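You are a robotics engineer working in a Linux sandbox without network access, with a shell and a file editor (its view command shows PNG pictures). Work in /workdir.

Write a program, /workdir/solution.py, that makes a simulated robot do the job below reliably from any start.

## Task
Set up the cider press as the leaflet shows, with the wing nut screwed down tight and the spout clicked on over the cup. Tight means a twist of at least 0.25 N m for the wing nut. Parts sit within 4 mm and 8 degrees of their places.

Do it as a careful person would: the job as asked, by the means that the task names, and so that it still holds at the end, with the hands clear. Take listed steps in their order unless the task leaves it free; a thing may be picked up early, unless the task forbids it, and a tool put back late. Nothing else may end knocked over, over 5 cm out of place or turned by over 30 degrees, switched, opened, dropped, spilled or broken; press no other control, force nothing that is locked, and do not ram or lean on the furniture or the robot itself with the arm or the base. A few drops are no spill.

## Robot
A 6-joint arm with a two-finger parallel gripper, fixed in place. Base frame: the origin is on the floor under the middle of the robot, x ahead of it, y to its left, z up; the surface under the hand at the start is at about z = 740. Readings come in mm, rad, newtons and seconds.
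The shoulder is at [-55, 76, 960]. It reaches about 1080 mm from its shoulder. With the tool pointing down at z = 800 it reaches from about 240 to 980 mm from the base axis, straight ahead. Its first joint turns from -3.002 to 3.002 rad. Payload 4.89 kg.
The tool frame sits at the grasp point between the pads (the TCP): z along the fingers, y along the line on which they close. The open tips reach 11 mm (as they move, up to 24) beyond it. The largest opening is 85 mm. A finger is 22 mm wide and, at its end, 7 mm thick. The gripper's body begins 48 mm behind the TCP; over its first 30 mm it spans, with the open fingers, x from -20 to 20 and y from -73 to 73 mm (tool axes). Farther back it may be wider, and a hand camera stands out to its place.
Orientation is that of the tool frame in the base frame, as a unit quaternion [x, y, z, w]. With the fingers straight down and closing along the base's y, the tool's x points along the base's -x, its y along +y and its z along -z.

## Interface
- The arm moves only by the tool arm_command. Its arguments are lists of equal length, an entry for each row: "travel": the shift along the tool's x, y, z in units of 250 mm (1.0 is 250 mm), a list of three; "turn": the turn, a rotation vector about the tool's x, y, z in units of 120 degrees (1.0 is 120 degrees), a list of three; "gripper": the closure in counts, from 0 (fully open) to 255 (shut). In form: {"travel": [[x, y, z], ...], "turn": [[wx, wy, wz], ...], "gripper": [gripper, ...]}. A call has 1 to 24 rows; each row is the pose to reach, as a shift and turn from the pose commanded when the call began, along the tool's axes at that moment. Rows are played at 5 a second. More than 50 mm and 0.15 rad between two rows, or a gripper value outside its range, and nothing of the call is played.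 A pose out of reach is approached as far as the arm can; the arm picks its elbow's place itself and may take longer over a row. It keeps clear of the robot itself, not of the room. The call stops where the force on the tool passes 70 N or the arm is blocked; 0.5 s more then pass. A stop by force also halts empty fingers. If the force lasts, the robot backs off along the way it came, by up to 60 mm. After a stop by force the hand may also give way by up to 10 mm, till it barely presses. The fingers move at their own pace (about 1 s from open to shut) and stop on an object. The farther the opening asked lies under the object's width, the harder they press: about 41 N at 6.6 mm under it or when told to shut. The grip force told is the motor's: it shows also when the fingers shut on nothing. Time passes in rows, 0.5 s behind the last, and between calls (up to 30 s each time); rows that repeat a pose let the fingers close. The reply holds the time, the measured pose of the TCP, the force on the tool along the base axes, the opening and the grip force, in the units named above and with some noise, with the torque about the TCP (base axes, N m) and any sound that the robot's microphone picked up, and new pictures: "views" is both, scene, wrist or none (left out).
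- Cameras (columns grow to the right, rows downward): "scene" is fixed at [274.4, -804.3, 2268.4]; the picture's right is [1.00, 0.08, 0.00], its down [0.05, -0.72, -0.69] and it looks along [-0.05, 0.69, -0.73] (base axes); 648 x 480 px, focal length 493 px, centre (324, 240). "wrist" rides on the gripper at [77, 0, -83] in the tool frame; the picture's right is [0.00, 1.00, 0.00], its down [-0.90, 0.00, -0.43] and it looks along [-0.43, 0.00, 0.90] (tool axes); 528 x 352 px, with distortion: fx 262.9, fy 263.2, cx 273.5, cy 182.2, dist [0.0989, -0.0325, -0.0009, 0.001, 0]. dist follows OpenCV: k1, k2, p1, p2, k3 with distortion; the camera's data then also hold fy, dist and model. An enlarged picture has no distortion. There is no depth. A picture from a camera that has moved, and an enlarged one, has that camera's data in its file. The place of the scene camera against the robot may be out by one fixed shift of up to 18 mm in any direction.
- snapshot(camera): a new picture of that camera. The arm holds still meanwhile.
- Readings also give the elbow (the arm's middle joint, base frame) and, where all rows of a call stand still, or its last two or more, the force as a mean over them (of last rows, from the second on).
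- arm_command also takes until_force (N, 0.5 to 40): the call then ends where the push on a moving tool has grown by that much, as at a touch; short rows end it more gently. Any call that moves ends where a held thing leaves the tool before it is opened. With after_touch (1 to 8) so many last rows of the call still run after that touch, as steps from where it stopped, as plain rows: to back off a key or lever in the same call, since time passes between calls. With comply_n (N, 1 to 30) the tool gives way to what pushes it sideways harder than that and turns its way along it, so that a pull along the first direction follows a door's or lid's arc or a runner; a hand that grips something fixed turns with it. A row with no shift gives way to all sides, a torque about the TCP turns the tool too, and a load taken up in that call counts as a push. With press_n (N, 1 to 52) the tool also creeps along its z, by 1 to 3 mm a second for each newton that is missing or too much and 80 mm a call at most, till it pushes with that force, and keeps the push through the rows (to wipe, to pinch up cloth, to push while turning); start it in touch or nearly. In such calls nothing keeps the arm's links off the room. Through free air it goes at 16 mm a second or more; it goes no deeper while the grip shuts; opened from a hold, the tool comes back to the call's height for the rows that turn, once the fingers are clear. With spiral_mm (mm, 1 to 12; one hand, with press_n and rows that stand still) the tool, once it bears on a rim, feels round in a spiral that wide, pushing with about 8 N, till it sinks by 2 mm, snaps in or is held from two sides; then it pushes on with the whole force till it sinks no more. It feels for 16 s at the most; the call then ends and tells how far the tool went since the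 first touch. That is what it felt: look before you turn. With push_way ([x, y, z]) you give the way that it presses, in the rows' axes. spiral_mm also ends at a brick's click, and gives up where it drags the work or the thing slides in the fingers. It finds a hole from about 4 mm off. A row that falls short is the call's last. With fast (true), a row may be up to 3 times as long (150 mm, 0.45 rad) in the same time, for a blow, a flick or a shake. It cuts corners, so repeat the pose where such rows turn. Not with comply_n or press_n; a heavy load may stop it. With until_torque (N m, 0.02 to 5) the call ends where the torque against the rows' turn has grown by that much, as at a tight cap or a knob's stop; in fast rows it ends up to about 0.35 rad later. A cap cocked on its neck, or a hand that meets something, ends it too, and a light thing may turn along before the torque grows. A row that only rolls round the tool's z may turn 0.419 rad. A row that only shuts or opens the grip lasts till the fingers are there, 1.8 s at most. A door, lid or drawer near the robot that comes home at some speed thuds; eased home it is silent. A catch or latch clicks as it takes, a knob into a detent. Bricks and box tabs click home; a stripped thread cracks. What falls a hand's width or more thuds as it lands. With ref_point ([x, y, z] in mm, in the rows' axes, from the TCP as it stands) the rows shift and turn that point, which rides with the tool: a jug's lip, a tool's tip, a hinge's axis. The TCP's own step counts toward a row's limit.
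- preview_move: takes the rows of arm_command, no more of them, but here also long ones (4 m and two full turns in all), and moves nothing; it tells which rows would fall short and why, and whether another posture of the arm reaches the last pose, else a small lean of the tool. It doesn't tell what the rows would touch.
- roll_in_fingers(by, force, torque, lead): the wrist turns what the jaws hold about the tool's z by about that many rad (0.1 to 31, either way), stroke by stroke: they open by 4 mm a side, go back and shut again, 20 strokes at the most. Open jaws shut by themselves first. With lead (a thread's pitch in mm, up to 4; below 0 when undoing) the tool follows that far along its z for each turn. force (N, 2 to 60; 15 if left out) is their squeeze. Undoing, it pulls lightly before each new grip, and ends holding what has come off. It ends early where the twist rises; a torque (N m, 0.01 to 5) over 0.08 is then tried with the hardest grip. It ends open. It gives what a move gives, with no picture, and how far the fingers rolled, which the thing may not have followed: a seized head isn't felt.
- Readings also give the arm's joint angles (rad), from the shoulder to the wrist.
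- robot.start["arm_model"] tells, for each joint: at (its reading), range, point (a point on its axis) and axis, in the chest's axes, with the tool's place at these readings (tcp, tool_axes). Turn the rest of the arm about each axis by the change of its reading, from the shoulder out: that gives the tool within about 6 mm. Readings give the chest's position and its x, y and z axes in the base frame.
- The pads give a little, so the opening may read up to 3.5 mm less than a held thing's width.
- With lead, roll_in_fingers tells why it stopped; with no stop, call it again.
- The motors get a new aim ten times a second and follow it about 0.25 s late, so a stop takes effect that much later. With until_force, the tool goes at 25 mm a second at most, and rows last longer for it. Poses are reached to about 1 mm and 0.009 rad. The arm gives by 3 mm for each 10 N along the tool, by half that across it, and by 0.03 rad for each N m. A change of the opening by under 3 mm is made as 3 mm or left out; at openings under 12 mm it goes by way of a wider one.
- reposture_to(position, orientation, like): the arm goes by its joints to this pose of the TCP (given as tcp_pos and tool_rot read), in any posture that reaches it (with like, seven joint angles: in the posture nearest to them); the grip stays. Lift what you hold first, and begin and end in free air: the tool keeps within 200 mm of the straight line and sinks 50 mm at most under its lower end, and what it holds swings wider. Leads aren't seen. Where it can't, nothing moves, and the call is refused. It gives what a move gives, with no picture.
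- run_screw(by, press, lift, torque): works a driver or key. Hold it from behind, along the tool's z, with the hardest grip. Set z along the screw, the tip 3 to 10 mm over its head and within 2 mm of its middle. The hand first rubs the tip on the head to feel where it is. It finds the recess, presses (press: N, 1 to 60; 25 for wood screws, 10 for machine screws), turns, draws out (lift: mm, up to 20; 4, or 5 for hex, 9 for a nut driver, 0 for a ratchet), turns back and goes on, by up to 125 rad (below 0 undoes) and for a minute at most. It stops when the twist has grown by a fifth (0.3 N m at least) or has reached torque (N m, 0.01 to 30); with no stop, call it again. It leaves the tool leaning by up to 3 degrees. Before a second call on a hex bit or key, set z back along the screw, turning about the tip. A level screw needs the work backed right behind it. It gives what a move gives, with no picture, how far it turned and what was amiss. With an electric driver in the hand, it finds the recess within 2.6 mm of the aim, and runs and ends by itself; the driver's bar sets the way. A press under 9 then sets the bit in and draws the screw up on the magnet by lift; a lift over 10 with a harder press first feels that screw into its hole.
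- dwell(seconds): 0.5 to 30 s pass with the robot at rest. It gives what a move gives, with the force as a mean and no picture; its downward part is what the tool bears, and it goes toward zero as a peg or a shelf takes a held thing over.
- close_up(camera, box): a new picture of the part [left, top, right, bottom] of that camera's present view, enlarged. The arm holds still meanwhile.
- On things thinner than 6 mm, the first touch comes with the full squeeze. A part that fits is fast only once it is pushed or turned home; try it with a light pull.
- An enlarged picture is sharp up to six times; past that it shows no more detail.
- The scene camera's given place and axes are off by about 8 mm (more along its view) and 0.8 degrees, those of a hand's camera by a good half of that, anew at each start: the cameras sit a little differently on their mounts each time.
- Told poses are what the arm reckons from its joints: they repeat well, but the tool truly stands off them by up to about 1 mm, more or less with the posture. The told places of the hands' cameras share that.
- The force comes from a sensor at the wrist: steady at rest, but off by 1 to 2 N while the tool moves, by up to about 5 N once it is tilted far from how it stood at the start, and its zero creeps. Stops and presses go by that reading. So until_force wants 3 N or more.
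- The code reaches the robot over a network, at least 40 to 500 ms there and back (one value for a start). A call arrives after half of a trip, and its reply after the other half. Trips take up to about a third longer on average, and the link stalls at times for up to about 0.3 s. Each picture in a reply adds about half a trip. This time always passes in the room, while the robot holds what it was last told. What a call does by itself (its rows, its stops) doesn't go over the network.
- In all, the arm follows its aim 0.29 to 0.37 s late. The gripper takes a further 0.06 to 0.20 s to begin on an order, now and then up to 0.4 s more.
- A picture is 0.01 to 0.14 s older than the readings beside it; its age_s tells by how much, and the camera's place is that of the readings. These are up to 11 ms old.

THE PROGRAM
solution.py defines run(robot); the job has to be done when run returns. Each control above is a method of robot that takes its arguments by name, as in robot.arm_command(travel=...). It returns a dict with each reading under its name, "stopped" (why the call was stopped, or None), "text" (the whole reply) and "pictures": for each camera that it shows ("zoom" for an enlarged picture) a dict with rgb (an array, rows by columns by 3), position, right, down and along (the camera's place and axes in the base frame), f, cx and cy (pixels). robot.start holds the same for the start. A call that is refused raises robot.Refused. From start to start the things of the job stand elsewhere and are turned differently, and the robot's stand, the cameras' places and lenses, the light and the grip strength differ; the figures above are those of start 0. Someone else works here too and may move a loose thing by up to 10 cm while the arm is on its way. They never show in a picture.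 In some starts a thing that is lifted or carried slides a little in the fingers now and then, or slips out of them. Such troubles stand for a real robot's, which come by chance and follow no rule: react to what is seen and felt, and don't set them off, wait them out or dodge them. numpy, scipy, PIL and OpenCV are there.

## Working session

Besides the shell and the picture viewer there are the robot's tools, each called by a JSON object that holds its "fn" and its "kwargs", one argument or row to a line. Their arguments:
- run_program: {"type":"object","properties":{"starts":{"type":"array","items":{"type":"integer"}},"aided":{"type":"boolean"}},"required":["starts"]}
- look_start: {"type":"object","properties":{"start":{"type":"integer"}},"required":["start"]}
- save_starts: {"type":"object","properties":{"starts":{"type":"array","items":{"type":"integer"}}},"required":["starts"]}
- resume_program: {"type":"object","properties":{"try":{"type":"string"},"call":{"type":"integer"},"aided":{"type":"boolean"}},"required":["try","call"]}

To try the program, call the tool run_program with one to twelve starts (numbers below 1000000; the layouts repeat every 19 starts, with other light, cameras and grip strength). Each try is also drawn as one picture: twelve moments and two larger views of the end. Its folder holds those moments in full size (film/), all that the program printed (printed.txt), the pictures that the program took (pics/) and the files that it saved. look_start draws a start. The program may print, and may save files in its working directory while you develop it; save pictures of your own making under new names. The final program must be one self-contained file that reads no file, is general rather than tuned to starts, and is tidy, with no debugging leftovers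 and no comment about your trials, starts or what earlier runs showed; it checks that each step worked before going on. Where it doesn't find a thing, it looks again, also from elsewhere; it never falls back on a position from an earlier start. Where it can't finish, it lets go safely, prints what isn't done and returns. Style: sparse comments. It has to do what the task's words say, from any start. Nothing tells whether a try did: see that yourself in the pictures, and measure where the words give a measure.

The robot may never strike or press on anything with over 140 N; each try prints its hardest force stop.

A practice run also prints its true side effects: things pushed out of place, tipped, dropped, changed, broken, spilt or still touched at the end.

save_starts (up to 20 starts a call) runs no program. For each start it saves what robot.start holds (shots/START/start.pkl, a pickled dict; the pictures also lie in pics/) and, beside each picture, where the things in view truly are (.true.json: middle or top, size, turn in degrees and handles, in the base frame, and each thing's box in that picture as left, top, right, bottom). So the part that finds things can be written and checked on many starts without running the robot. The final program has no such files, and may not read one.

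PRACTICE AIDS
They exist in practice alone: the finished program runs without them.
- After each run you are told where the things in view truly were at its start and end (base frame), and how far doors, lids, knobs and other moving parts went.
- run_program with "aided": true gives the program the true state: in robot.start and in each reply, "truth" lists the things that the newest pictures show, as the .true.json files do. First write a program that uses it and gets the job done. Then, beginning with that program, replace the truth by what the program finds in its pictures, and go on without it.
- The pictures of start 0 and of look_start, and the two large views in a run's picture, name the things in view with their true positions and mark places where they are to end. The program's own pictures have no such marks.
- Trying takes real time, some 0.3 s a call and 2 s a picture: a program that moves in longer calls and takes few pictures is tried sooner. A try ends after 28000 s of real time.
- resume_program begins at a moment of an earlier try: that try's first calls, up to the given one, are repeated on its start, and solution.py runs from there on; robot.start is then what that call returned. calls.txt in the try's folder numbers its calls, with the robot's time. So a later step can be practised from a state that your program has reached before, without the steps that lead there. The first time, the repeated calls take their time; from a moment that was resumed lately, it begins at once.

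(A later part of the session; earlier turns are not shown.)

View /workdir/pics/sc0.png

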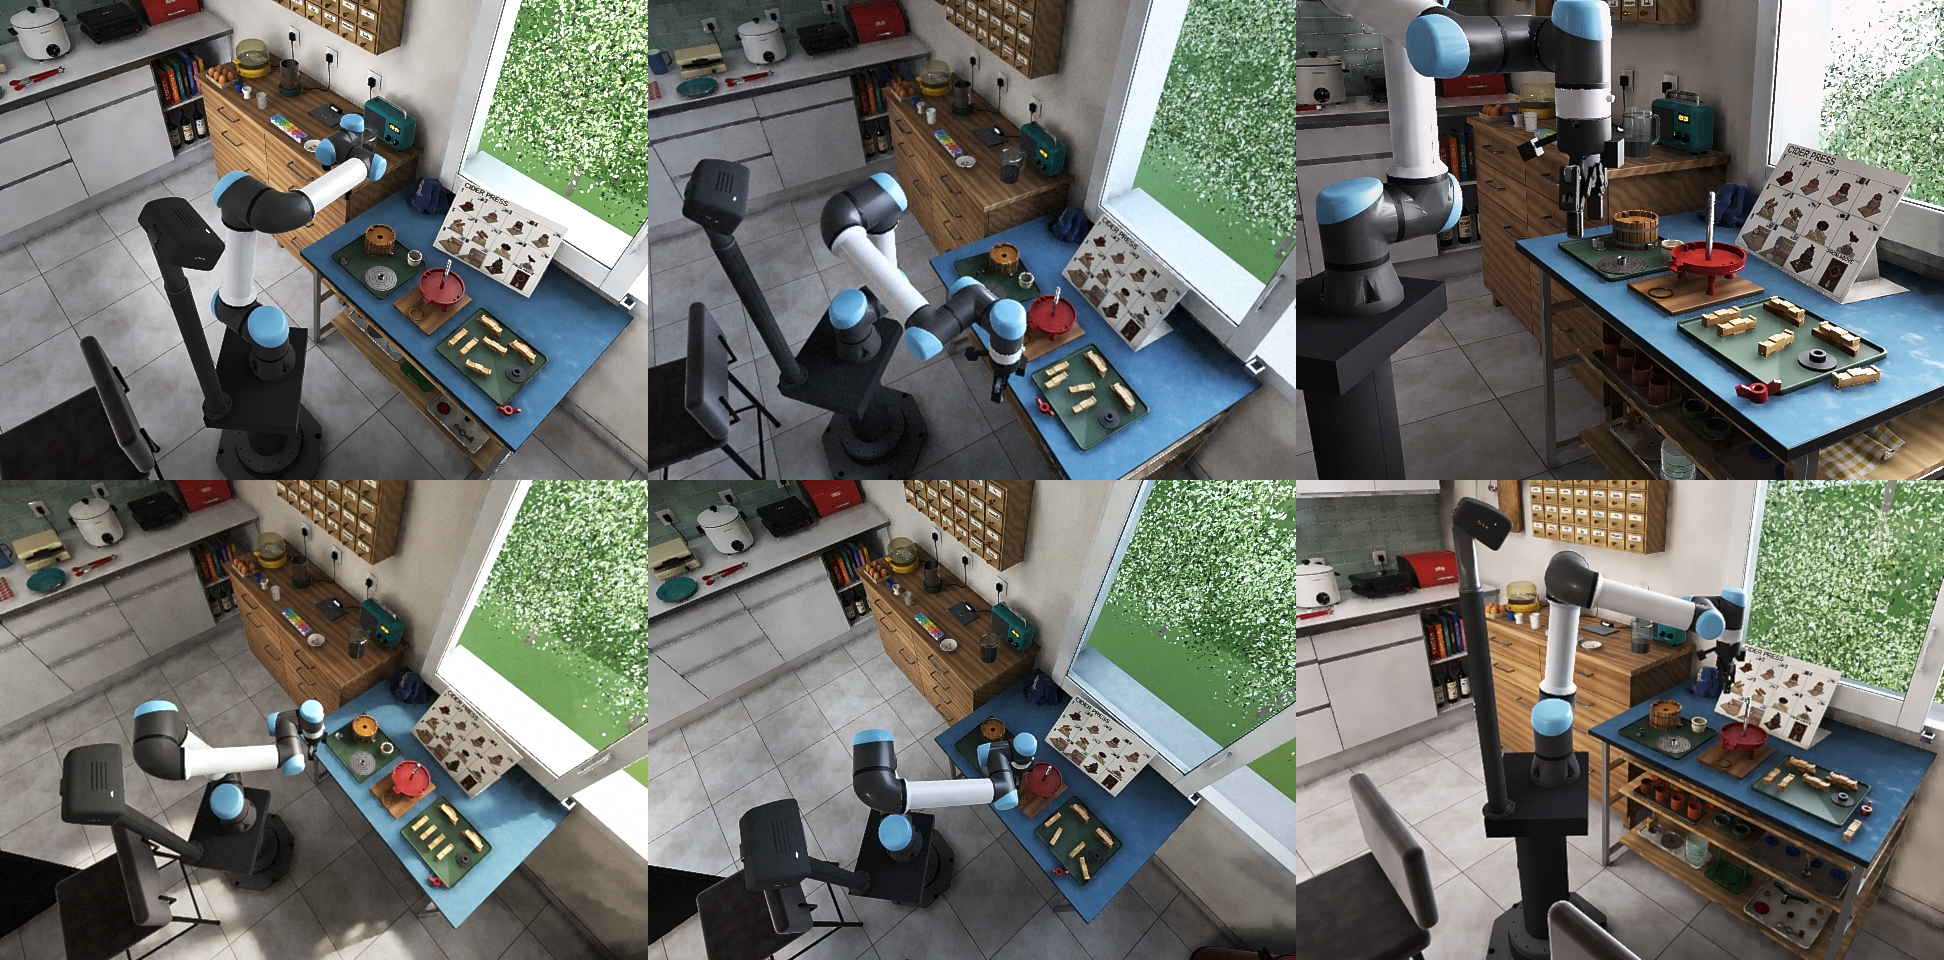

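View /workdir/pics/ws.png

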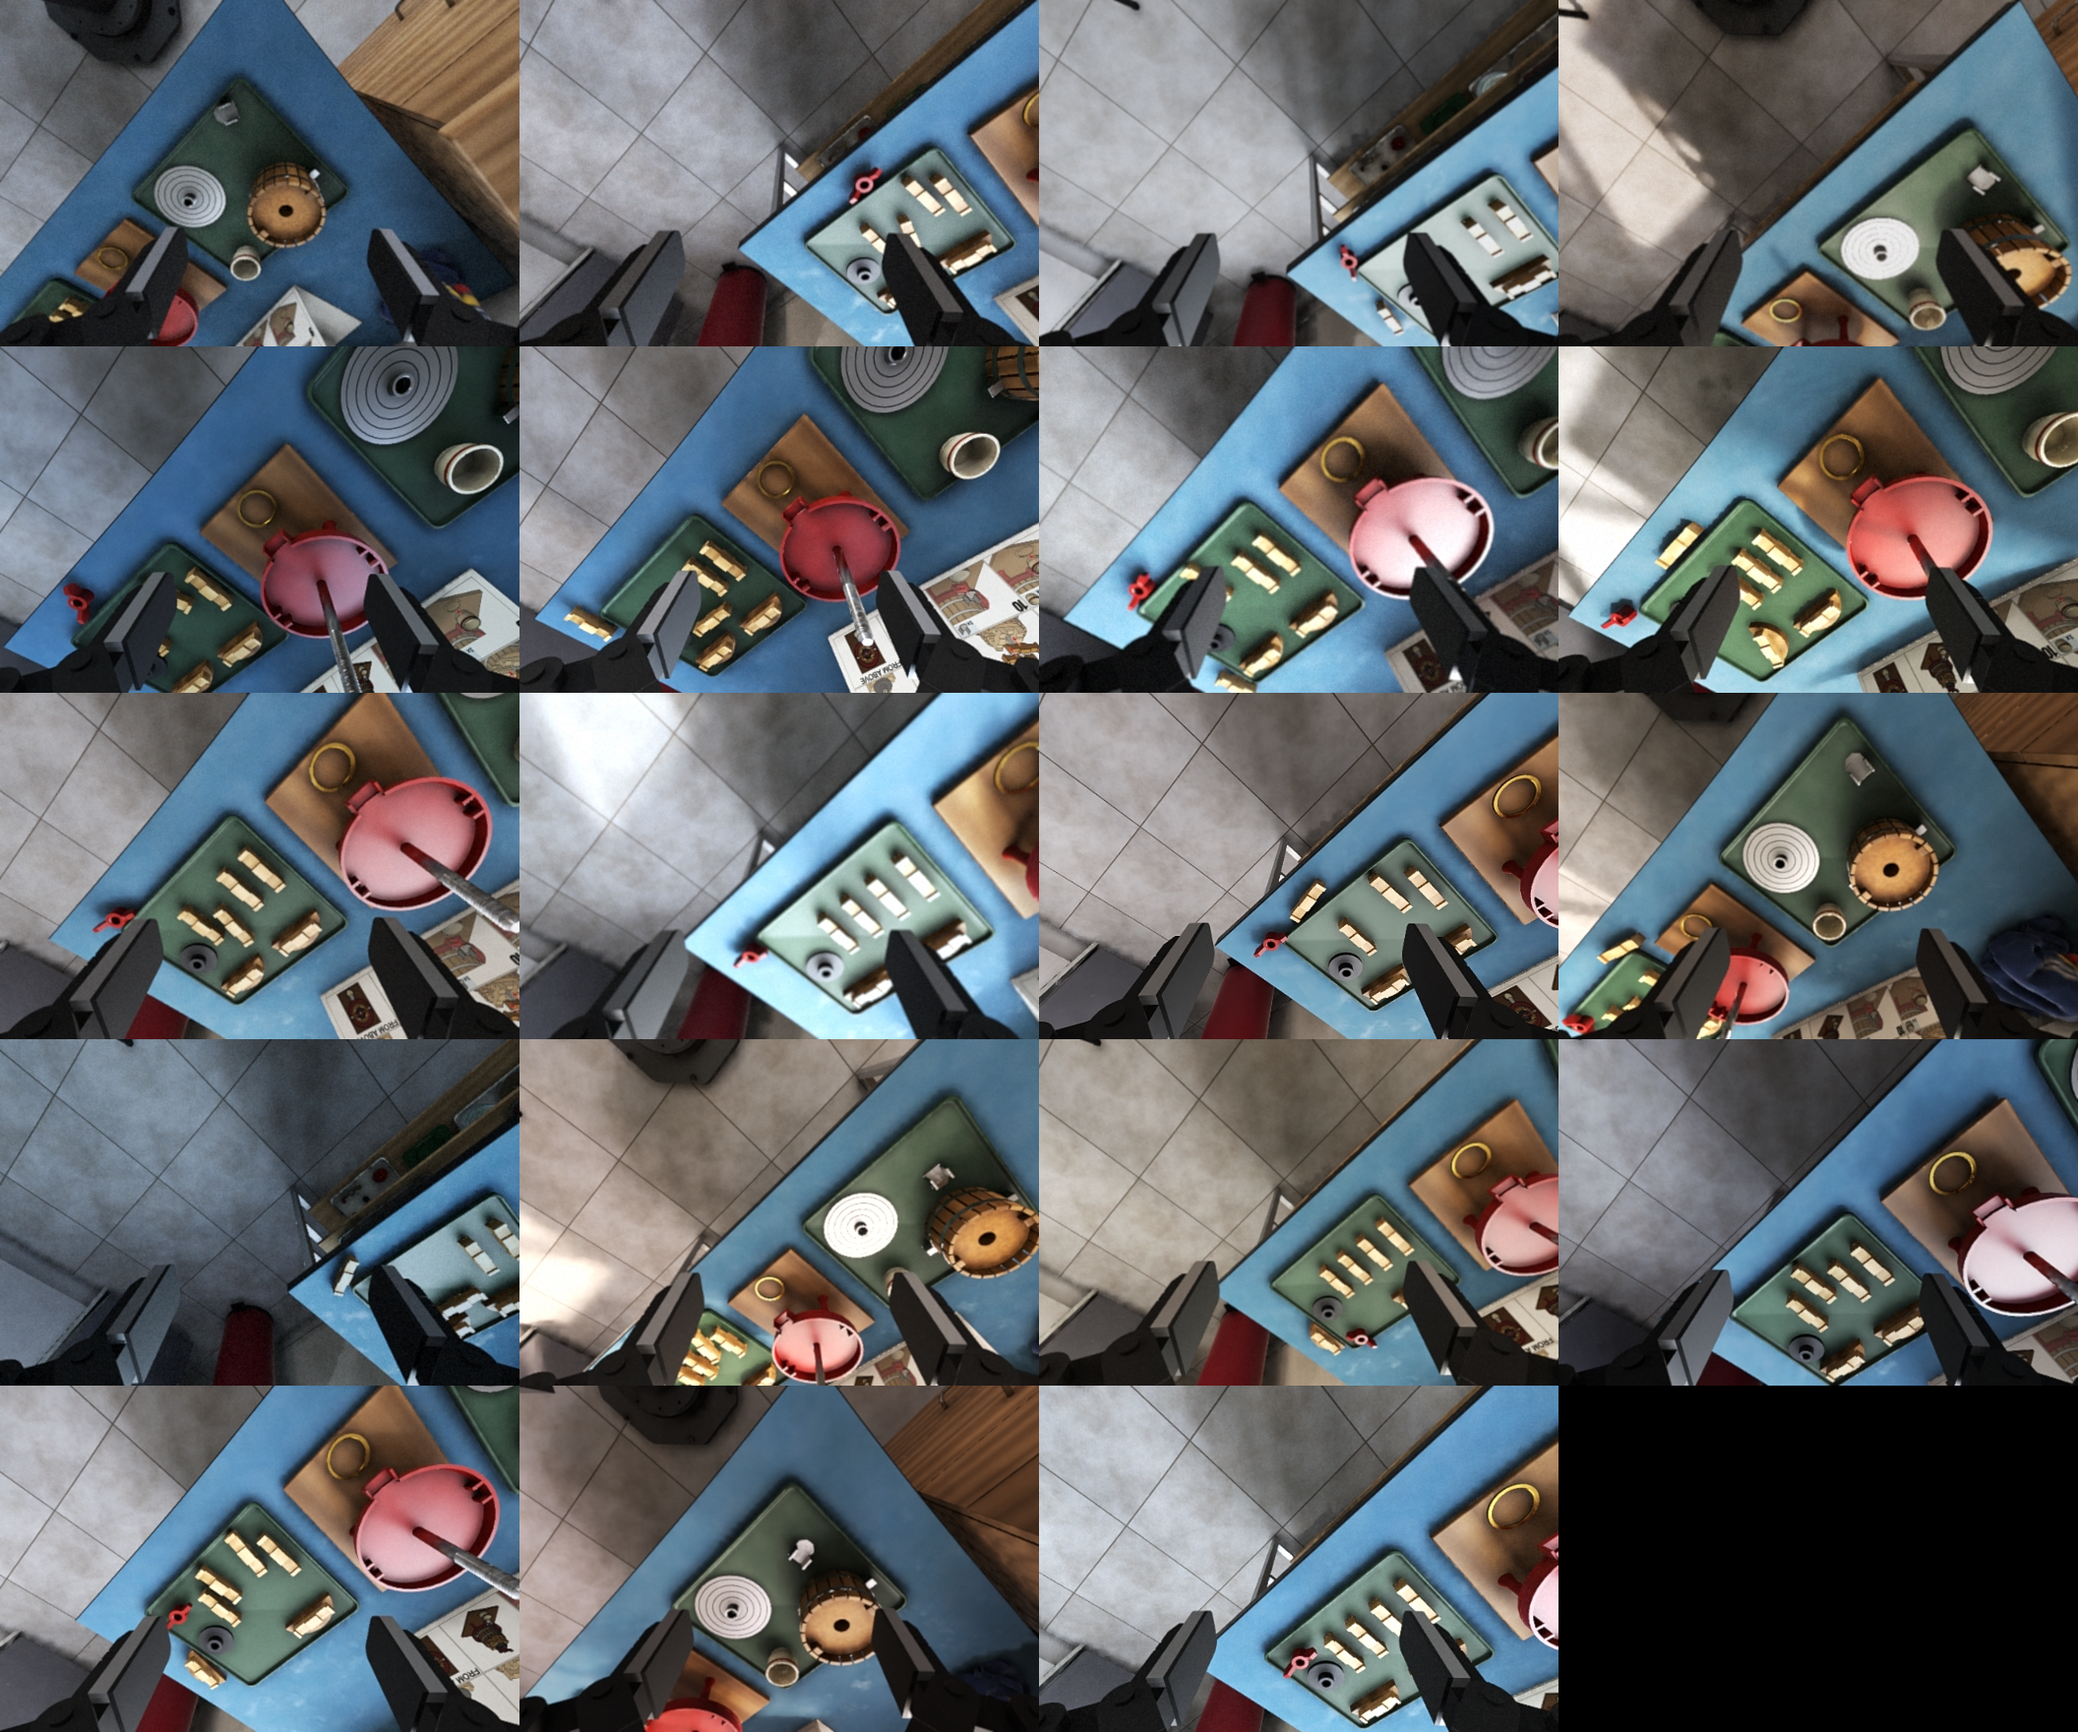

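```bash
cd /workdir; cat > /tmp/a.py <<'E'
import pickle, json, numpy as np, cv2
c,s_=np.cos(np.radians(-45)),np.sin(np.radians(-45))
R=np.array([[c,-s_],[s_,c]])
ab={'drain plate':'dr','apple pulp basket':'ba','half board':'hb','press block':'bl','pressure plate':'pp','cider cup':'cu','wing nut':'nu','juice spout':'sp'}
for s in range(19):
    t=json.load(open(f'shots/{s}/pics/000_scene.true.json'))['things']
    st=np.array(t[0]['centre'][:2]); o=f'{s}: '
    for x in t[1:]:
        if x['name'] not in ab: continue
        p=R.T@(np.array(x['centre'][:2])-st)
        o+=f"{ab[x['name']]}({p[0]:.0f},{p[1]:.0f},{(x['yaw']+45+180)%360-180:.0f}"+(f" T{x['tilt']}" if x['tilt'] else '')+(f" z{x['foot_top_z'][0]:.0f}" if x['foot_top_z'][0]!=746 else '')+(f" r{np.hypot(*x['centre'][:2]):.0f}" if np.hypot(*x['centre'][:2])>950 else '')+") "
    print(o)
E
python3 /tmp/a.py
cat > solution.py <<'E'
import numpy as np
def run(robot):
    x0,y0,x1,y1=448,185,572,296
    # panel centres in the 4x zoom
    P=[(160,110),(245,150),(345,200),(445,250),(125,190),(215,230),(305,285),(405,335),(95,265),(185,305),(270,345),(365,400)]
    for (u,v) in P:
        U=(u+360)/4.0+324-324/1 ; 
        U=(u+360)*492.8/1971.3+324; V=(v+260)*492.8/1971.3+240
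    r=robot.close_up(camera='scene', box=[445,175,575,300])
    print(r['text'])
E
cat runs/002_start0/pics/001_zoom.json
```

```text
0: dr(-205,-68,0) ba(-330,45,0) hb(207,81,0) hb(343,81,0) bl(163,-55,90) bl(211,-55,90) bl(282,-95,21) bl(267,18,-168) pp(375,-10,0) cu(-181,93,165) nu(434,-140,42 z740) sp(-363,-123,67) 
1: dr(-228,-91,-7) ba(-339,36,-7) hb(207,81,0) hb(343,81,0 r954) bl(163,-56,90) bl(197,-83,-87) bl(258,-26,-107) bl(307,-55,90) pp(375,-11,0) cu(-209,61,160) nu(252,-169,12 z740) sp(-344,-76,-90) 
2: dr(-205,-68,0) ba(-330,45,0) hb(206,82,0) hb(343,81,0 r964) bl(163,-55,90) bl(211,-55,90) bl(448,4,78 z740 r969) bl(299,-36,101) pp(375,-10,0) cu(-185,65,0) nu(406,-171,-115 T7 z737) sp(-339,-55,177) 
3: dr(-205,-68,0) ba(-330,45,0) hb(206,82,0 r972) hb(343,81,0 r1057) bl(163,-54,90) bl(211,-55,90) bl(259,-55,90) bl(307,-55,90) pp(375,-10,0 r1013) cu(-185,65,0) nu(366,-162,34 T10 z736) sp(-387,-66,-170) 
4: dr(-216,-81,4) ba(-348,24,4) hb(207,81,0) hb(343,81,0) bl(153,-47,-92) bl(212,-86,-75) bl(373,-86,148) bl(307,-55,90) pp(375,-10,0) cu(-219,45,4) nu(318,-178,49 z740) 
5: dr(-206,-95,0) ba(-331,18,0) hb(206,82,0) hb(343,83,0 r985) bl(163,-54,90) bl(211,-54,90) bl(448,-137,-91 z740) bl(281,15,176) pp(375,-9,0) cu(-204,64,162) nu(448,-16,93 z740 r1001) sp(-337,-122,-47) 
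6: dr(-205,-68,0) ba(-331,45,0) hb(206,82,0) hb(343,81,0) bl(163,-55,90) bl(211,-55,90) bl(280,-96,-88) bl(445,96,-81 z740 r1000) pp(375,-10,0) cu(-185,65,0) nu(365,-163,17 z740) 
7: dr(-205,-68,0) ba(-330,46,0) hb(206,82,0) hb(314,64,68) bl(163,-54,90) bl(211,-54,90) bl(260,-54,90) bl(261,-163,0 z740) pp(368,-76,-180) cu(-185,66,0) nu(441,-153,-18 T13 z734) sp(-330,-112,34) 
8: dr(-205,-68,0) ba(-330,45,0) hb(207,81,0) hb(344,82,0) bl(163,-54,90) bl(211,-54,90) bl(271,-16,82) bl(308,-54,90) pp(376,-10,0) cu(-184,65,0) nu(394,-161,-21 z740) 
9: dr(-205,-68,0) ba(-330,45,0) hb(207,81,0) hb(344,82,0) bl(163,-54,90) bl(211,-54,90) bl(260,-54,90) bl(308,-54,90) pp(375,-9,0) cu(-185,66,0) nu(442,-124,170 T14 z734) sp(-300,-76,-31) 
10: dr(-205,-68,0) ba(-331,45,0) hb(206,82,0) hb(342,82,0) bl(163,-55,90) bl(209,-88,93) bl(320,-170,10 z740) bl(306,-54,90) pp(375,-10,0) cu(-185,65,0) nu(430,-154,-10 z740) sp(-322,-88,-5) 
11: dr(-204,-69,0) ba(-330,45,0) hb(207,81,0) hb(343,81,0 r954) bl(163,-56,90) bl(140,-158,164 z740) bl(260,-38,-101) bl(307,-55,90) pp(375,-11,0) cu(-185,64,0) nu(379,-113,-110) sp(-388,-86,-1) 
12: dr(-254,-21,-5) ba(-368,104,-5) hb(212,76,0) hb(348,76,0) bl(168,-61,90) bl(216,-61,90) bl(293,16,-180) bl(411,-180,-151 z740) pp(380,-16,0) cu(-247,123,-173) nu(376,-103,0) sp(-422,-2,112) 
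13: dr(-205,-68,0) ba(-330,45,0) hb(207,81,0) hb(343,81,0 r978) bl(163,-55,90) bl(208,-82,76) bl(259,-55,90) bl(307,-55,90) pp(375,-10,0) cu(-185,65,0) nu(287,-171,-28 z740) sp(-342,-52,-180) 
14: dr(-217,-94,-4) ba(-334,26,-4) hb(209,74,1) hb(446,43,-90 z740 r995) bl(166,-63,91) bl(214,-62,91) bl(262,-62,91) bl(310,-61,91) pp(378,-16,1) cu(-214,52,-179) nu(375,90,-67 r981) sp(-319,-70,-46) 
15: dr(-204,-69,0) ba(-330,45,0) hb(207,81,0) hb(343,81,0) bl(163,-56,90) bl(211,-55,90) bl(255,-91,-87) bl(307,-55,90) pp(379,10,-8) cu(-185,64,0) nu(443,-156,-133 z740) sp(-392,-106,33) 
16: dr(-204,-69,0) ba(-330,45,0) hb(207,81,0) hb(453,18,-100 z740) bl(164,-55,90) bl(199,-92,84) bl(274,-86,-86) bl(308,-54,90) pp(376,-10,0) cu(-185,64,0) nu(371,-98,0) sp(-337,-69,-127) 
17: dr(-205,-68,0) ba(-330,45,0) hb(207,81,0) hb(343,81,0) bl(163,-55,90) bl(211,-55,90) bl(296,-167,14 z740) bl(307,-55,90) pp(375,-11,0) cu(-185,64,0) nu(381,-93,-152) sp(-356,-61,-83) 
18: dr(-205,-68,0) ba(-330,45,0) hb(207,81,0) hb(343,81,0) bl(163,-55,90) bl(211,-55,90) bl(259,-55,90) bl(307,-55,90) pp(373,-32,96) cu(-185,65,0) nu(370,-98,0) sp(-356,-52,-117) 
{"position": [274.4, -804.3, 2268.4], "right": [0.9972, 0.0753, 0.0], "down": [0.0547, -0.7246, -0.687], "along": [-0.0517, 0.6851, -0.7266], "f": 1892.4, "cx": -390.2, "cy": 249.6, "age_s": 0.061}
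```

```bash
cd /workdir; mkdir -p dev; cat > dev/cam.py <<'E'
import numpy as np, json, cv2
def load(path):
    c=json.load(open(path+'.json'))
    for k in ('position','right','down','along'): c[k]=np.array(c[k],float)
    c['rgb']=cv2.imread(path+'.png')[...,::-1].copy()
    return c
def ray(c,u,v):
    if 'dist' in c and c['dist'] is not None:
        K=np.array([[c['f'],0,c['cx']],[0,c.get('fy',c['f']),c['cy']],[0,0,1]])
        x,y=cv2.undistortPoints(np.array([[[u,v]]],float),K,np.array(c['dist'],float))[0,0]
    else: x,y=(u-c['cx'])/c['f'],(v-c['cy'])/c.get('fy',c['f'])
    return c['along']+x*c['right']+y*c['down']
def hit(c,u,v,z):
    d=ray(c,u,v); return c['position']+d*(z-c['position'][2])/d[2]
E
cat > /tmp/a.py <<'E'
import sys; sys.path.insert(0,'/workdir/dev')
from cam import *
c=load('runs/002_start0/pics/001_zoom')
for p in [(30,272),(398,470)]: print(hit(c,*p,742))
for p in [(145,15),(548,203)]: print([hit(c,*p,z).round() for z in (900,950,1000)])
E
python3 /tmp/a.py
```

```text
[628.34618606 635.90735694 742.        ]
[974.59686724 391.80728286 742.        ]
[array([751., 894., 900.]), array([734., 832., 950.]), array([ 716.,  770., 1000.])]
[array([1125.,  623.,  900.]), array([1094.,  571.,  950.]), array([1063.,  519., 1000.])]
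```

```bash
cd /workdir; cat > dev/lib0.py <<'E'
import numpy as np
from scipy.spatial.transform import Rotation as Rot
CAM=np.array([77,0,-83.])
def down(yaw, tilt=0, tdir=None):
    "tool pointing down; yaw: heading (deg) toward which the camera looks"
    R=Rot.from_euler('z',yaw,degrees=True).as_matrix()@np.diag([-1.,1,-1])
    if tilt:
        a=np.radians(yaw if tdir is None else tdir)
        R=Rot.from_rotvec(np.radians(tilt)*np.array([np.sin(a),-np.cos(a),0])).as_matrix()@R
    return R
class Arm:
    def __init__(s,robot):
        s.r=robot; s.g=0; s.take(robot.start); s.g=0 if s.last['gripper_width']>80 else 255
    def take(s,r):
        s.last=r; s.p=np.array(r['tcp_pos'],float); s.R=Rot.from_quat(r['tool_rot']).as_matrix(); return r
    def rows(s,p,R,step=45,ang=0.14):
        d=s.R.T@(np.array(p)-s.p); w=Rot.from_matrix(s.R.T@R).as_rotvec()
        n=int(max(1,np.ceil(np.linalg.norm(d)/step),np.ceil(np.linalg.norm(w)/ang)))
        return d,w,n
    def go(s,p,R=None,g=None,step=45,hold=1,**kw):
        if R is None: R=s.R
        if g is not None: s.g=g
        while True:
            d,w,n=s.rows(p,R,step)
            m=min(n,24-hold)
            f=[(i+1)/n for i in range(m)]+[m/n]*hold
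            r=s.take(s.r.arm_command(travel=[list(d*k/250) for k in f],turn=[list(w*k/np.radians(120)) for k in f],gripper=[s.g]*len(f),**kw))
            if m==n or r['stopped']: return r
    def grip(s,g,n=2,**kw):
        s.g=g
        return s.take(s.r.arm_command(travel=[[0,0,0]]*n,turn=[[0,0,0]]*n,gripper=[g]*n,**kw))
    def show(s,tag=''):
        r=s.last
        print(tag,r['clock'],r['tcp_pos'],r['tool_rot'],'F',r['force'],'M',r['moment'],'w',r['gripper_width'],r['grip_force'],'stop',r['stopped'],{k:v for k,v in r.items() if k not in ('clock','tcp_pos','tool_rot','force','moment','gripper_width','grip_force','stopped','text','truth','pictures','joint angles','elbow','chest position','chest axes')})
E
cat > solution.py <<'E'
import sys; sys.path.insert(0,'/workdir/dev')
from lib0 import *
def run(robot):
    a=Arm(robot)
    R=down(54.6,30)
    a.go([600,400,1100],down(54.6,0)); a.show()
    a.go([758,457,1019],R,views='wrist'); a.show(); print(a.last['text'])
    for i in range(3):
        for j in range(3):
            robot.close_up(camera='wrist',box=[94+120*j-15,55+80*i-10,94+120*j+135,55+80*i+90])
E
```

```text
(no output)
```

{"fn": "run_program", "kwargs": {
  "starts": [0]
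}}

```text
start 0: the program ran to its end; ended at 11 s after 11 calls; force stops 0; side effects: none; picture: runs/003_start0/film.png
truly, at the start (base frame, mm): cider press stand middle [614.0, 317.0, 852.0], turned -45.0 degrees; drain plate middle [421.0, 414.0, 756.0], turned -45.0 degrees; apple pulp basket middle [412.0, 582.0, 783.0], turned -45.0 degrees; half board middle [818.0, 228.0, 760.0], turned -45.0 degrees; half board middle [914.0, 132.0, 760.0], turned -45.0 degrees; press block middle [690.0, 163.0, 757.0], turned 45.0 degrees; press block middle [724.0, 129.0, 757.0], turned 45.0 degrees; press block middle [746.0, 50.0, 757.0], turned -24.0 degrees; press block middle [815.0, 141.0, 757.0], turned 147.0 degrees; pressure plate middle [872.0, 45.0, 756.0], turned -45.0 degrees; cider cup middle [552.0, 511.0, 766.0], turned 120.0 degrees; wing nut middle [822.0, -89.0, 754.0], turned -3.0 degrees; juice spout middle [270.0, 487.0, 758.0], turned 22.0 degrees; painted tray middle [412.0, 504.0, 747.0], turned -45.0 degrees; coffee jug middle [337.0, 973.0, 975.0], turned 45.0 degrees
truly, at the end (base frame, mm): cider press stand middle [614.0, 317.0, 852.0], turned -45.0 degrees; drain plate middle [421.0, 414.0, 756.0], turned -45.0 degrees; half board middle [818.0, 228.0, 760.0], turned -45.0 degrees; half board middle [914.0, 132.0, 760.0], turned -45.0 degrees; press block middle [690.0, 163.0, 757.0], turned 45.0 degrees; press block middle [724.0, 129.0, 757.0], turned 45.0 degrees; press block middle [746.0, 50.0, 757.0], turned -24.0 degrees; press block middle [815.0, 141.0, 757.0], turned 147.0 degrees; pressure plate middle [872.0, 45.0, 756.0], turned -45.0 degrees; cider cup middle [552.0, 511.0, 766.0],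 turned 120.0 degrees; wing nut middle [822.0, -89.0, 754.0], turned -3.0 degrees; juice spout middle [270.0, 487.0, 758.0], turned 22.0 degrees; cider press leaflet middle [864.0, 571.0, 873.0], turned -34.0 degrees; painted tray middle [801.0, 115.0, 747.0], turned -45.0 degrees; painted tray middle [412.0, 504.0, 747.0], turned -45.0 degrees
 3.0 [599.8, 399.3, 1099.5] [-0.457, 0.889, 0.001, 0.002] F [0.3, 0.1, -0.1] M [-0.03, 0.05, 0.01] w 85.3 0.1 stop None {"joints allow a turn about the tool's z of": [3.491, -2.443]}
 5.3 [757.5, 457.7, 1018.1] [-0.445, 0.858, 0.118, 0.228] F [-1.3, -0.6, -0.7] M [0.12, -0.15, 0.01] w 85.3 0.1 stop None {"joints allow a turn about the tool's z of": [3.491, -2.443]}
clock: 5.3
tcp_pos: [757.5, 457.7, 1018.1]
tool_rot: [-0.445, 0.858, 0.118, 0.228]
force: [-1.3, -0.6, -0.7]
moment: [0.12, -0.15, 0.01]
gripper_width: 85.3
grip_force: 0.1
joint angles: [0.333, 0.621, 0.0, 1.258, 2.314, 1.278, -0.557]
elbow: [291.0, 88.0, 1305.8]
joints allow a turn about the tool's z of: [3.491, -2.443]
chest position: [-0.0, -0.0, 960.1]
chest axes: [[1.0, -0.0001, 0.0], [0.0001, 1.0, 0.0], [0.0, 0.0, 1.0]]
```

```bash
cd /workdir; ls runs/003_start0/pics; python3 -c "
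import cv2,numpy as np,glob
f=sorted(glob.glob('runs/003_start0/pics/*zoom.png'))
l=[cv2.imread(x) for x in f]
im=np.vstack([np.hstack(l[i:i+3]) for i in (0,3,6)])
cv2.imwrite('pics/leaf.png',im[::-1,::-1])
"
```

```text
000_scene.json
000_scene.png
000_wrist.json
000_wrist.png
002_wrist.json
002_wrist.png
004_zoom.json
004_zoom.png
005_zoom.json
005_zoom.png
006_zoom.json
006_zoom.png
007_zoom.json
007_zoom.png
008_zoom.json
008_zoom.png
009_zoom.json
009_zoom.png
010_zoom.json
010_zoom.png
011_zoom.json
011_zoom.png
012_zoom.json
012_zoom.png
```

View /workdir/pics/leaf.png

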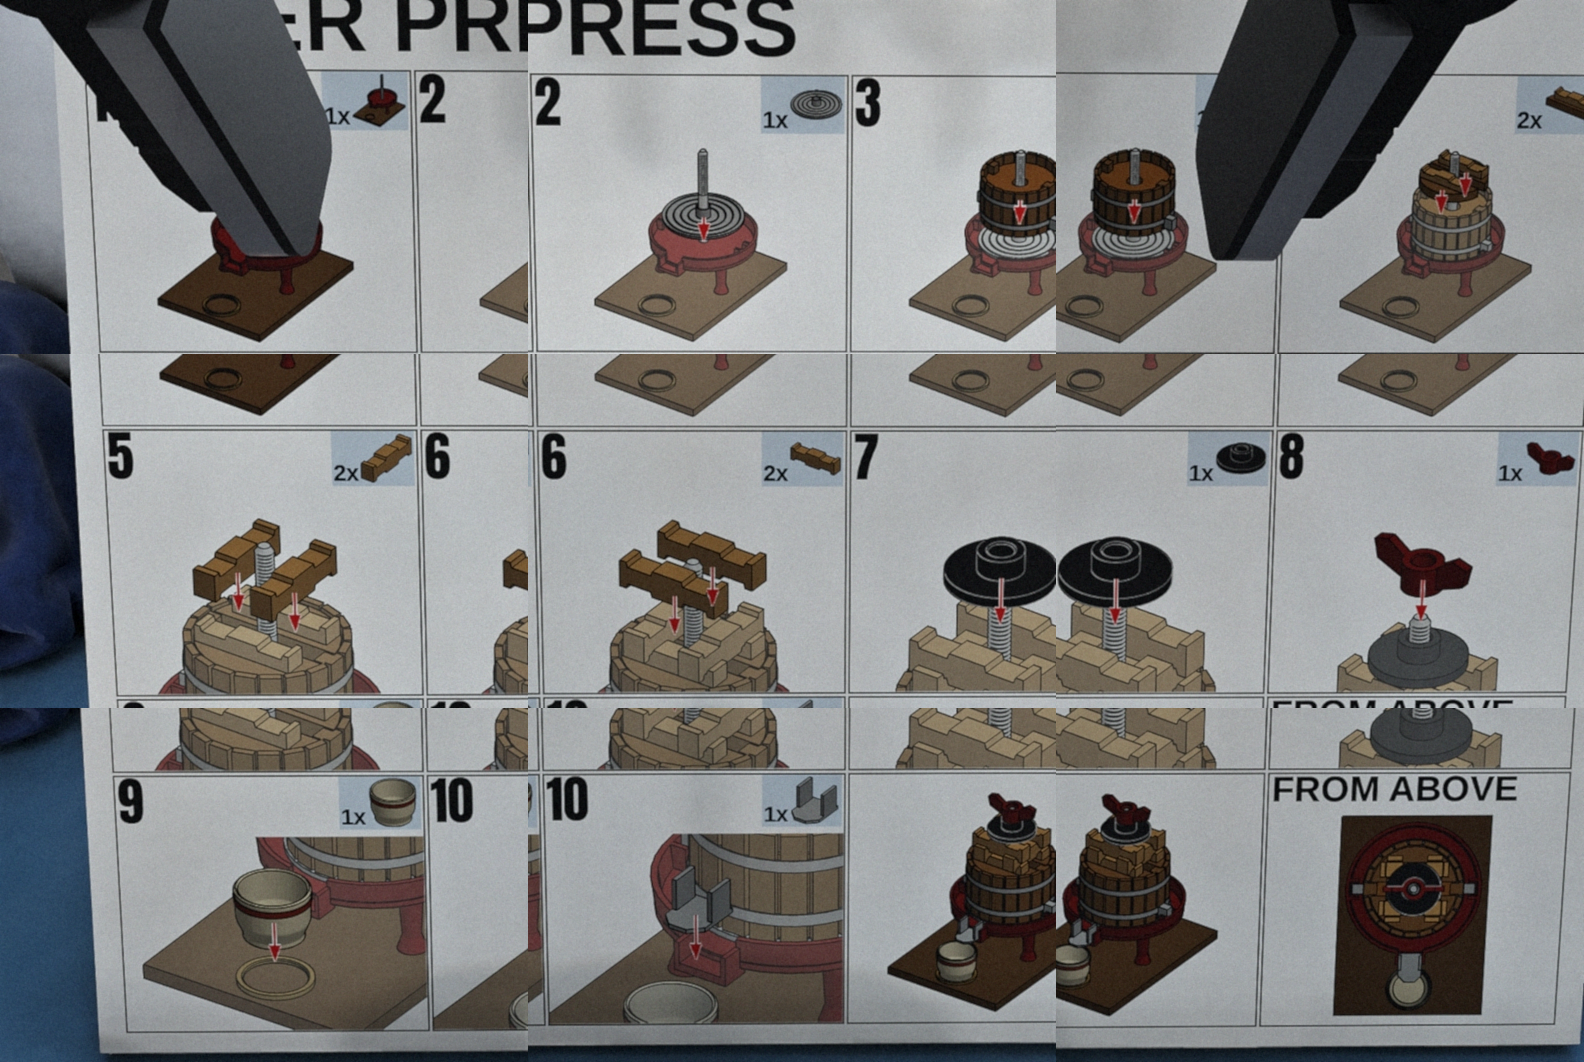

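```bash
cd /workdir; cat >> dev/lib0.py <<'E'
def proj(c,P):
    import cv2
    P=np.atleast_2d(P)-c['position']; q=np.c_[P@c['right'],P@c['down'],P@c['along']]
    K=np.array([[c['f'],0,c['cx']],[0,c.get('fy',c['f']),c['cy']],[0,0,1]])
    return cv2.projectPoints(q,np.zeros(3),np.zeros(3),K,np.array(c.get('dist',[0]*5),float))[0][:,0]
def view(a,P,yaw,tilt,dist,size,off=-8):
    "camera aimed near P; tilt: tool's lean outward"
    R=down(yaw,tilt); t=np.radians(25.4+off)
    al=R@np.array([-np.sin(t),0,np.cos(t)])
    p=np.array(P)-al*dist-R@CAM
    return p,R
def zoom(a,P,size):
    c=dict(a.r.start['pictures']['wrist'])
    c['position']=a.p+a.R@CAM; c['right']=a.R@[0,1,0]; c['down']=a.R@[-.903,0,-.43]; c['along']=a.R@[-.43,0,.903]
    u,v=proj(c,P)[0]; h=max(29.5,size/2/np.linalg.norm(P-c['position'])*263); w=h*1.5
    u=np.clip(u,w,528-w); v=np.clip(v,h,352-h)
    return a.r.close_up(camera='wrist',box=[u-w,v-h,u+w,v+h])
E
cat > solution.py <<'E'
import sys; sys.path.insert(0,'/workdir/dev')
from lib0 import *
def run(robot):
    a=Arm(robot)
    a.go([600,400,1100],down(54.6,0))
    a.go([758,457,1019],down(54.6,30))
    for b in ([110,150,230,230],[215,50,335,130],[105,45,225,125],[180,50,300,130],[10,45,130,125]):
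        pass
    robot.close_up(camera='wrist',box=[110,225,200,285])
    robot.close_up(camera='wrist',box=[300,60,390,120])
    robot.close_up(camera='wrist',box=[90,55,180,115])
    a.go([600,400,1100],down(45,0))
    post=np.array([638,341,830.])
    def look(P,yaw,tilt,dist,size,safe=1030,more=()):
        P=np.array(P,float)
        p,R=view(a,P,yaw,tilt,dist,size)
        a.go([a.p[0],a.p[1],max(a.p[2],safe)],hold=0); a.go([p[0],p[1],max(p[2],safe)],R,hold=0); a.go(p,R,hold=2)
        zoom(a,P,size); print(P,yaw,tilt,a.last['tcp_pos'],a.last['joint angles'])
        for Q,s in more: zoom(a,np.array(Q,float),s)
    C=[614,317,800]
    for yaw in (45,-45,-120,135):
        look(C,yaw,0,340,330,more=[([638,341,830],190)])
    look(C,45,-20,340,330,more=[([638,341,830],190)])
    look([600,303,850],45,25,280,300,more=[([575,278,820],70),([638,341,940],70)])
    look([575,278,820],45,10,170,70,more=[([555,258,752],80)])
    look([575,278,820],-45,-10,200,70,more=[([555,258,752],80)])
    look([575,278,820],100,10,200,70,more=[([555,258,752],80)])
    for yaw,t in ((45,-17),(45,25),(-45,25)):
        look([412,582,790],yaw,t,240,170)
    for yaw,t in ((45,-17),(45,25)):
        look([421,414,755],yaw,t,220,140)
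    for yaw,t in ((112,-17),(112,25),(22,25),(-68,20)):
        look([270,487,758],yaw,t,200,60)
    for yaw,t in ((45,-17),(90,15)):
        look([552,511,766],yaw,t,220,80)
    for yaw,t in ((45,-17),(45,25),(-45,25)):
        look([818,228,760],yaw,t,220,90)
    for yaw,t in ((66,-17),(66,25),(-24,25)):
        look([746,50,757],yaw,t,200,70)
    for yaw,t in ((0,-17),(0,25)):
        look([872,45,756],yaw,t,200,80)
    for yaw,t in ((87,-17),(87,30),(-3,25)):
        look([822,-89,754],yaw,t,200,65)
E
```

```text
(no output)
```

{"fn": "run_program", "kwargs": {
  "starts": [0]
}}

```text
start 0: the program ran to its end; ended at 237 s after 140 calls; force stops 0; side effects: none; picture: runs/004_start0/film.png
truly, at the start (base frame, mm): cider press stand middle [614.0, 317.0, 852.0], turned -45.0 degrees; drain plate middle [421.0, 414.0, 756.0], turned -45.0 degrees; apple pulp basket middle [412.0, 582.0, 783.0], turned -45.0 degrees; half board middle [818.0, 228.0, 760.0], turned -45.0 degrees; half board middle [914.0, 132.0, 760.0], turned -45.0 degrees; press block middle [690.0, 163.0, 757.0], turned 45.0 degrees; press block middle [724.0, 129.0, 757.0], turned 45.0 degrees; press block middle [746.0, 50.0, 757.0], turned -24.0 degrees; press block middle [815.0, 141.0, 757.0], turned 147.0 degrees; pressure plate middle [872.0, 45.0, 756.0], turned -45.0 degrees; cider cup middle [552.0, 511.0, 766.0], turned 120.0 degrees; wing nut middle [822.0, -89.0, 754.0], turned -3.0 degrees; juice spout middle [270.0, 487.0, 758.0], turned 22.0 degrees; painted tray middle [412.0, 504.0, 747.0], turned -45.0 degrees; coffee jug middle [337.0, 973.0, 975.0], turned 45.0 degrees
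truly, at the end (base frame, mm): cider press stand middle [614.0, 317.0, 852.0], turned -45.0 degrees; drain plate middle [421.0, 414.0, 756.0], turned -45.0 degrees; apple pulp basket middle [412.0, 582.0, 783.0], turned -45.0 degrees; half board middle [818.0, 228.0, 760.0], turned -45.0 degrees; half board middle [914.0, 132.0, 760.0], turned -45.0 degrees; press block middle [690.0, 163.0, 757.0], turned 45.0 degrees; press block middle [746.0, 50.0, 757.0], turned -24.0 degrees; press block middle [815.0, 141.0, 757.0], turned 147.0 degrees; pressure plate middle [872.0, 45.0, 756.0], turned -45.0 degrees; cider cup middle [552.0, 511.0, 766.0], turned 120.0 degrees; wing nut middle [822.0, -89.0, 754.0], turned -3.0 degrees; painted tray middle [801.0, 115.0, 747.0], turned -45.0 degrees
truly, parts that move: radio tuning knob turns from 0 (shut) to 270 (open) degrees: 0 at the start, 0 to 0 on the way, 0 at the end
 320.7, 1041.9] [0.304, 0.368, 0.0, 1.389, 1.761, 1.566, 3.061]
[600. 303. 850.] 45 25 [629.4, 318.6, 1041.9] [0.297, 0.368, 0.0, 1.388, 1.752, 1.555, 3.063]
[575. 278. 820.] 45 10 [629.5, 317.5, 1041.0] [0.293, 0.367, 0.0, 1.395, 1.759, 1.546, 3.058]
[575. 278. 820.] -45 -10 [601.0, 252.7, 923.2] [0.152, 0.367, 0.0, 1.696, 1.963, 1.431, 0.925]
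[575. 278. 820.] 100 10 [574.4, 276.7, 929.1] [0.185, 0.286, 0.0, 1.822, 2.11, 1.391, -1.564]
[412. 582. 790.] 45 -17 [445.2, 617.1, 927.9] [0.822, 0.794, 0.0, 0.953, 1.452, 1.555, 0.038]
[412. 582. 790.] 45 25 [371.7, 541.4, 924.3] [0.84, 0.305, 0.0, 2.0, 2.742, 1.587, 0.045]
[412. 582. 790.] -45 25 [371.0, 622.7, 925.3] [1.056, 0.649, 0.0, 1.29, 1.819, 1.988, 1.869]
[421. 414. 755.] 45 -17 [453.2, 447.5, 873.4] [0.641, 0.534, 0.0, 1.548, 1.784, 1.613, -0.138]
[421. 414. 755.] 45 25 [390.9, 382.9, 873.8] [0.541, 0.175, 0.0, 2.381, 2.979, 1.473, -0.222]
[270. 487. 758.] 112 -17 [251.5, 531.9, 855.9] [1.082, 0.468, 0.0, 1.738, 2.012, 1.796, -0.85]
[270. 487. 758.] 112 25 [281.2, 459.3, 862.5] [0.649, 0.197, 0.0, 2.272, 2.594, 1.152, -1.281]
[270. 487. 758.] 22 25 [241.4, 475.8, 863.0] [1.072, 0.258, 0.0, 2.278, 2.882, 1.847, 0.637]
[270. 487. 758.] -68 20 [262.4, 506.5, 865.4] [1.061, 0.431, 0.0, 1.77, 1.981, 1.838, 2.281]
[552. 511. 766.] 45 -17 [585.7, 544.9, 883.8] [0.639, 0.913, 0.0, 0.853, 1.473, 1.609, -0.14]
[552. 511. 766.] 90 15 [551.8, 489.5, 891.5] [0.508, 0.52, 0.0, 1.635, 2.285, 1.346, -1.049]
[818. 228. 760.] 45 -17 [850.0, 261.9, 878.2] [0.206, 1.222, 0.0, 0.274, 1.241, 1.733, -0.564]
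[818. 228. 760.] 45 25 [787.7, 197.0, 879.8] [-0.014, 0.62, 0.0, 1.6, 2.532, 1.264, -0.749]
[818. 228. 760.] -45 25 [787.7, 259.1, 879.4] [0.283, 0.737, 0.0, 1.36, 2.316, 1.944, 1.033]
[746.  50. 757.] 66 -17 [766.1, 93.3, 855.3] [0.033, 0.744, 0.0, 1.285, 1.899, 1.84, -1.103]
[746.  50. 757.] 66 25 [733.1, 23.2, 861.3] [-0.323, 0.538, 0.0, 1.721, 2.307, 1.136, -1.466]
[746.  50. 757.] -24 25 [717.5, 61.9, 861.3] [-0.056, 0.501, 0.0, 1.909, 2.819, 1.719, 0.33]
[872.  45. 756.] 0 -17 [892.1, 47.0, 963.1] [-0.098, 1.218, 0.0, 0.059, 1.077, 1.595, -0.042]
[872.  45. 756.] 0 25 [842.7, 45.1, 861.1] [-0.131, 0.698, 0.0, 1.555, 2.69, 1.517, -0.122]
[822. -89. 754.] 87 -17 [823.8, -40.3, 851.9] [-0.136, 0.803, 0.0, 1.229, 2.056, 1.864, -1.66]
[822. -89. 754.] 87 30 [820.3, -127.4, 855.6] [-0.489, 0.859, 0.0, 1.103, 1.726, 1.1, -2.059]
[822. -89. 754.] -3 25 [791.5, -87.7, 858.1] [-0.344, 0.614, 0.0, 1.717, 2.754, 1.445, -0.264]
```

```bash
cd /workdir; cat > dev/sheet.py <<'E'
import sys,cv2,numpy as np,os
def sheet(files,out,cols=3,scale=1.0,gamma=1.0):
    l=[]
    for x in files:
        im=cv2.imread(x); im=cv2.resize(im,(int(528*scale),int(352*scale)),interpolation=cv2.INTER_CUBIC if scale>1 else cv2.INTER_AREA)
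        im=(255*(im/255.)**gamma).astype(np.uint8)
        cv2.putText(im,os.path.basename(x)[:-4][:30],(3,14),0,0.5,(0,255,255),1); l.append(im)
    while len(l)%cols:l.append(l[0]*0)
    cv2.imwrite(out,np.vstack([np.hstack(l[i:i+cols]) for i in range(0,len(l),cols)]))
if __name__=='__main__':
    sheet(sys.argv[5:],sys.argv[1],int(sys.argv[2]),float(sys.argv[3]),float(sys.argv[4]))
E
F=($(ls runs/004_start0/pics/*zoom.png)); echo ${#F[@]}; python3 dev/sheet.py pics/a.png 3 1 0.8 ${F[@]:0:12}; python3 dev/sheet.py pics/b.png 3 1 0.8 ${F[@]:12:12};  python3 dev/sheet.py pics/c.png 3 1 0.8 ${F[@]:24:12}; python3 dev/sheet.py pics/d.png 3 1 0.8 ${F[@]:36:12}
```

```text
44
```

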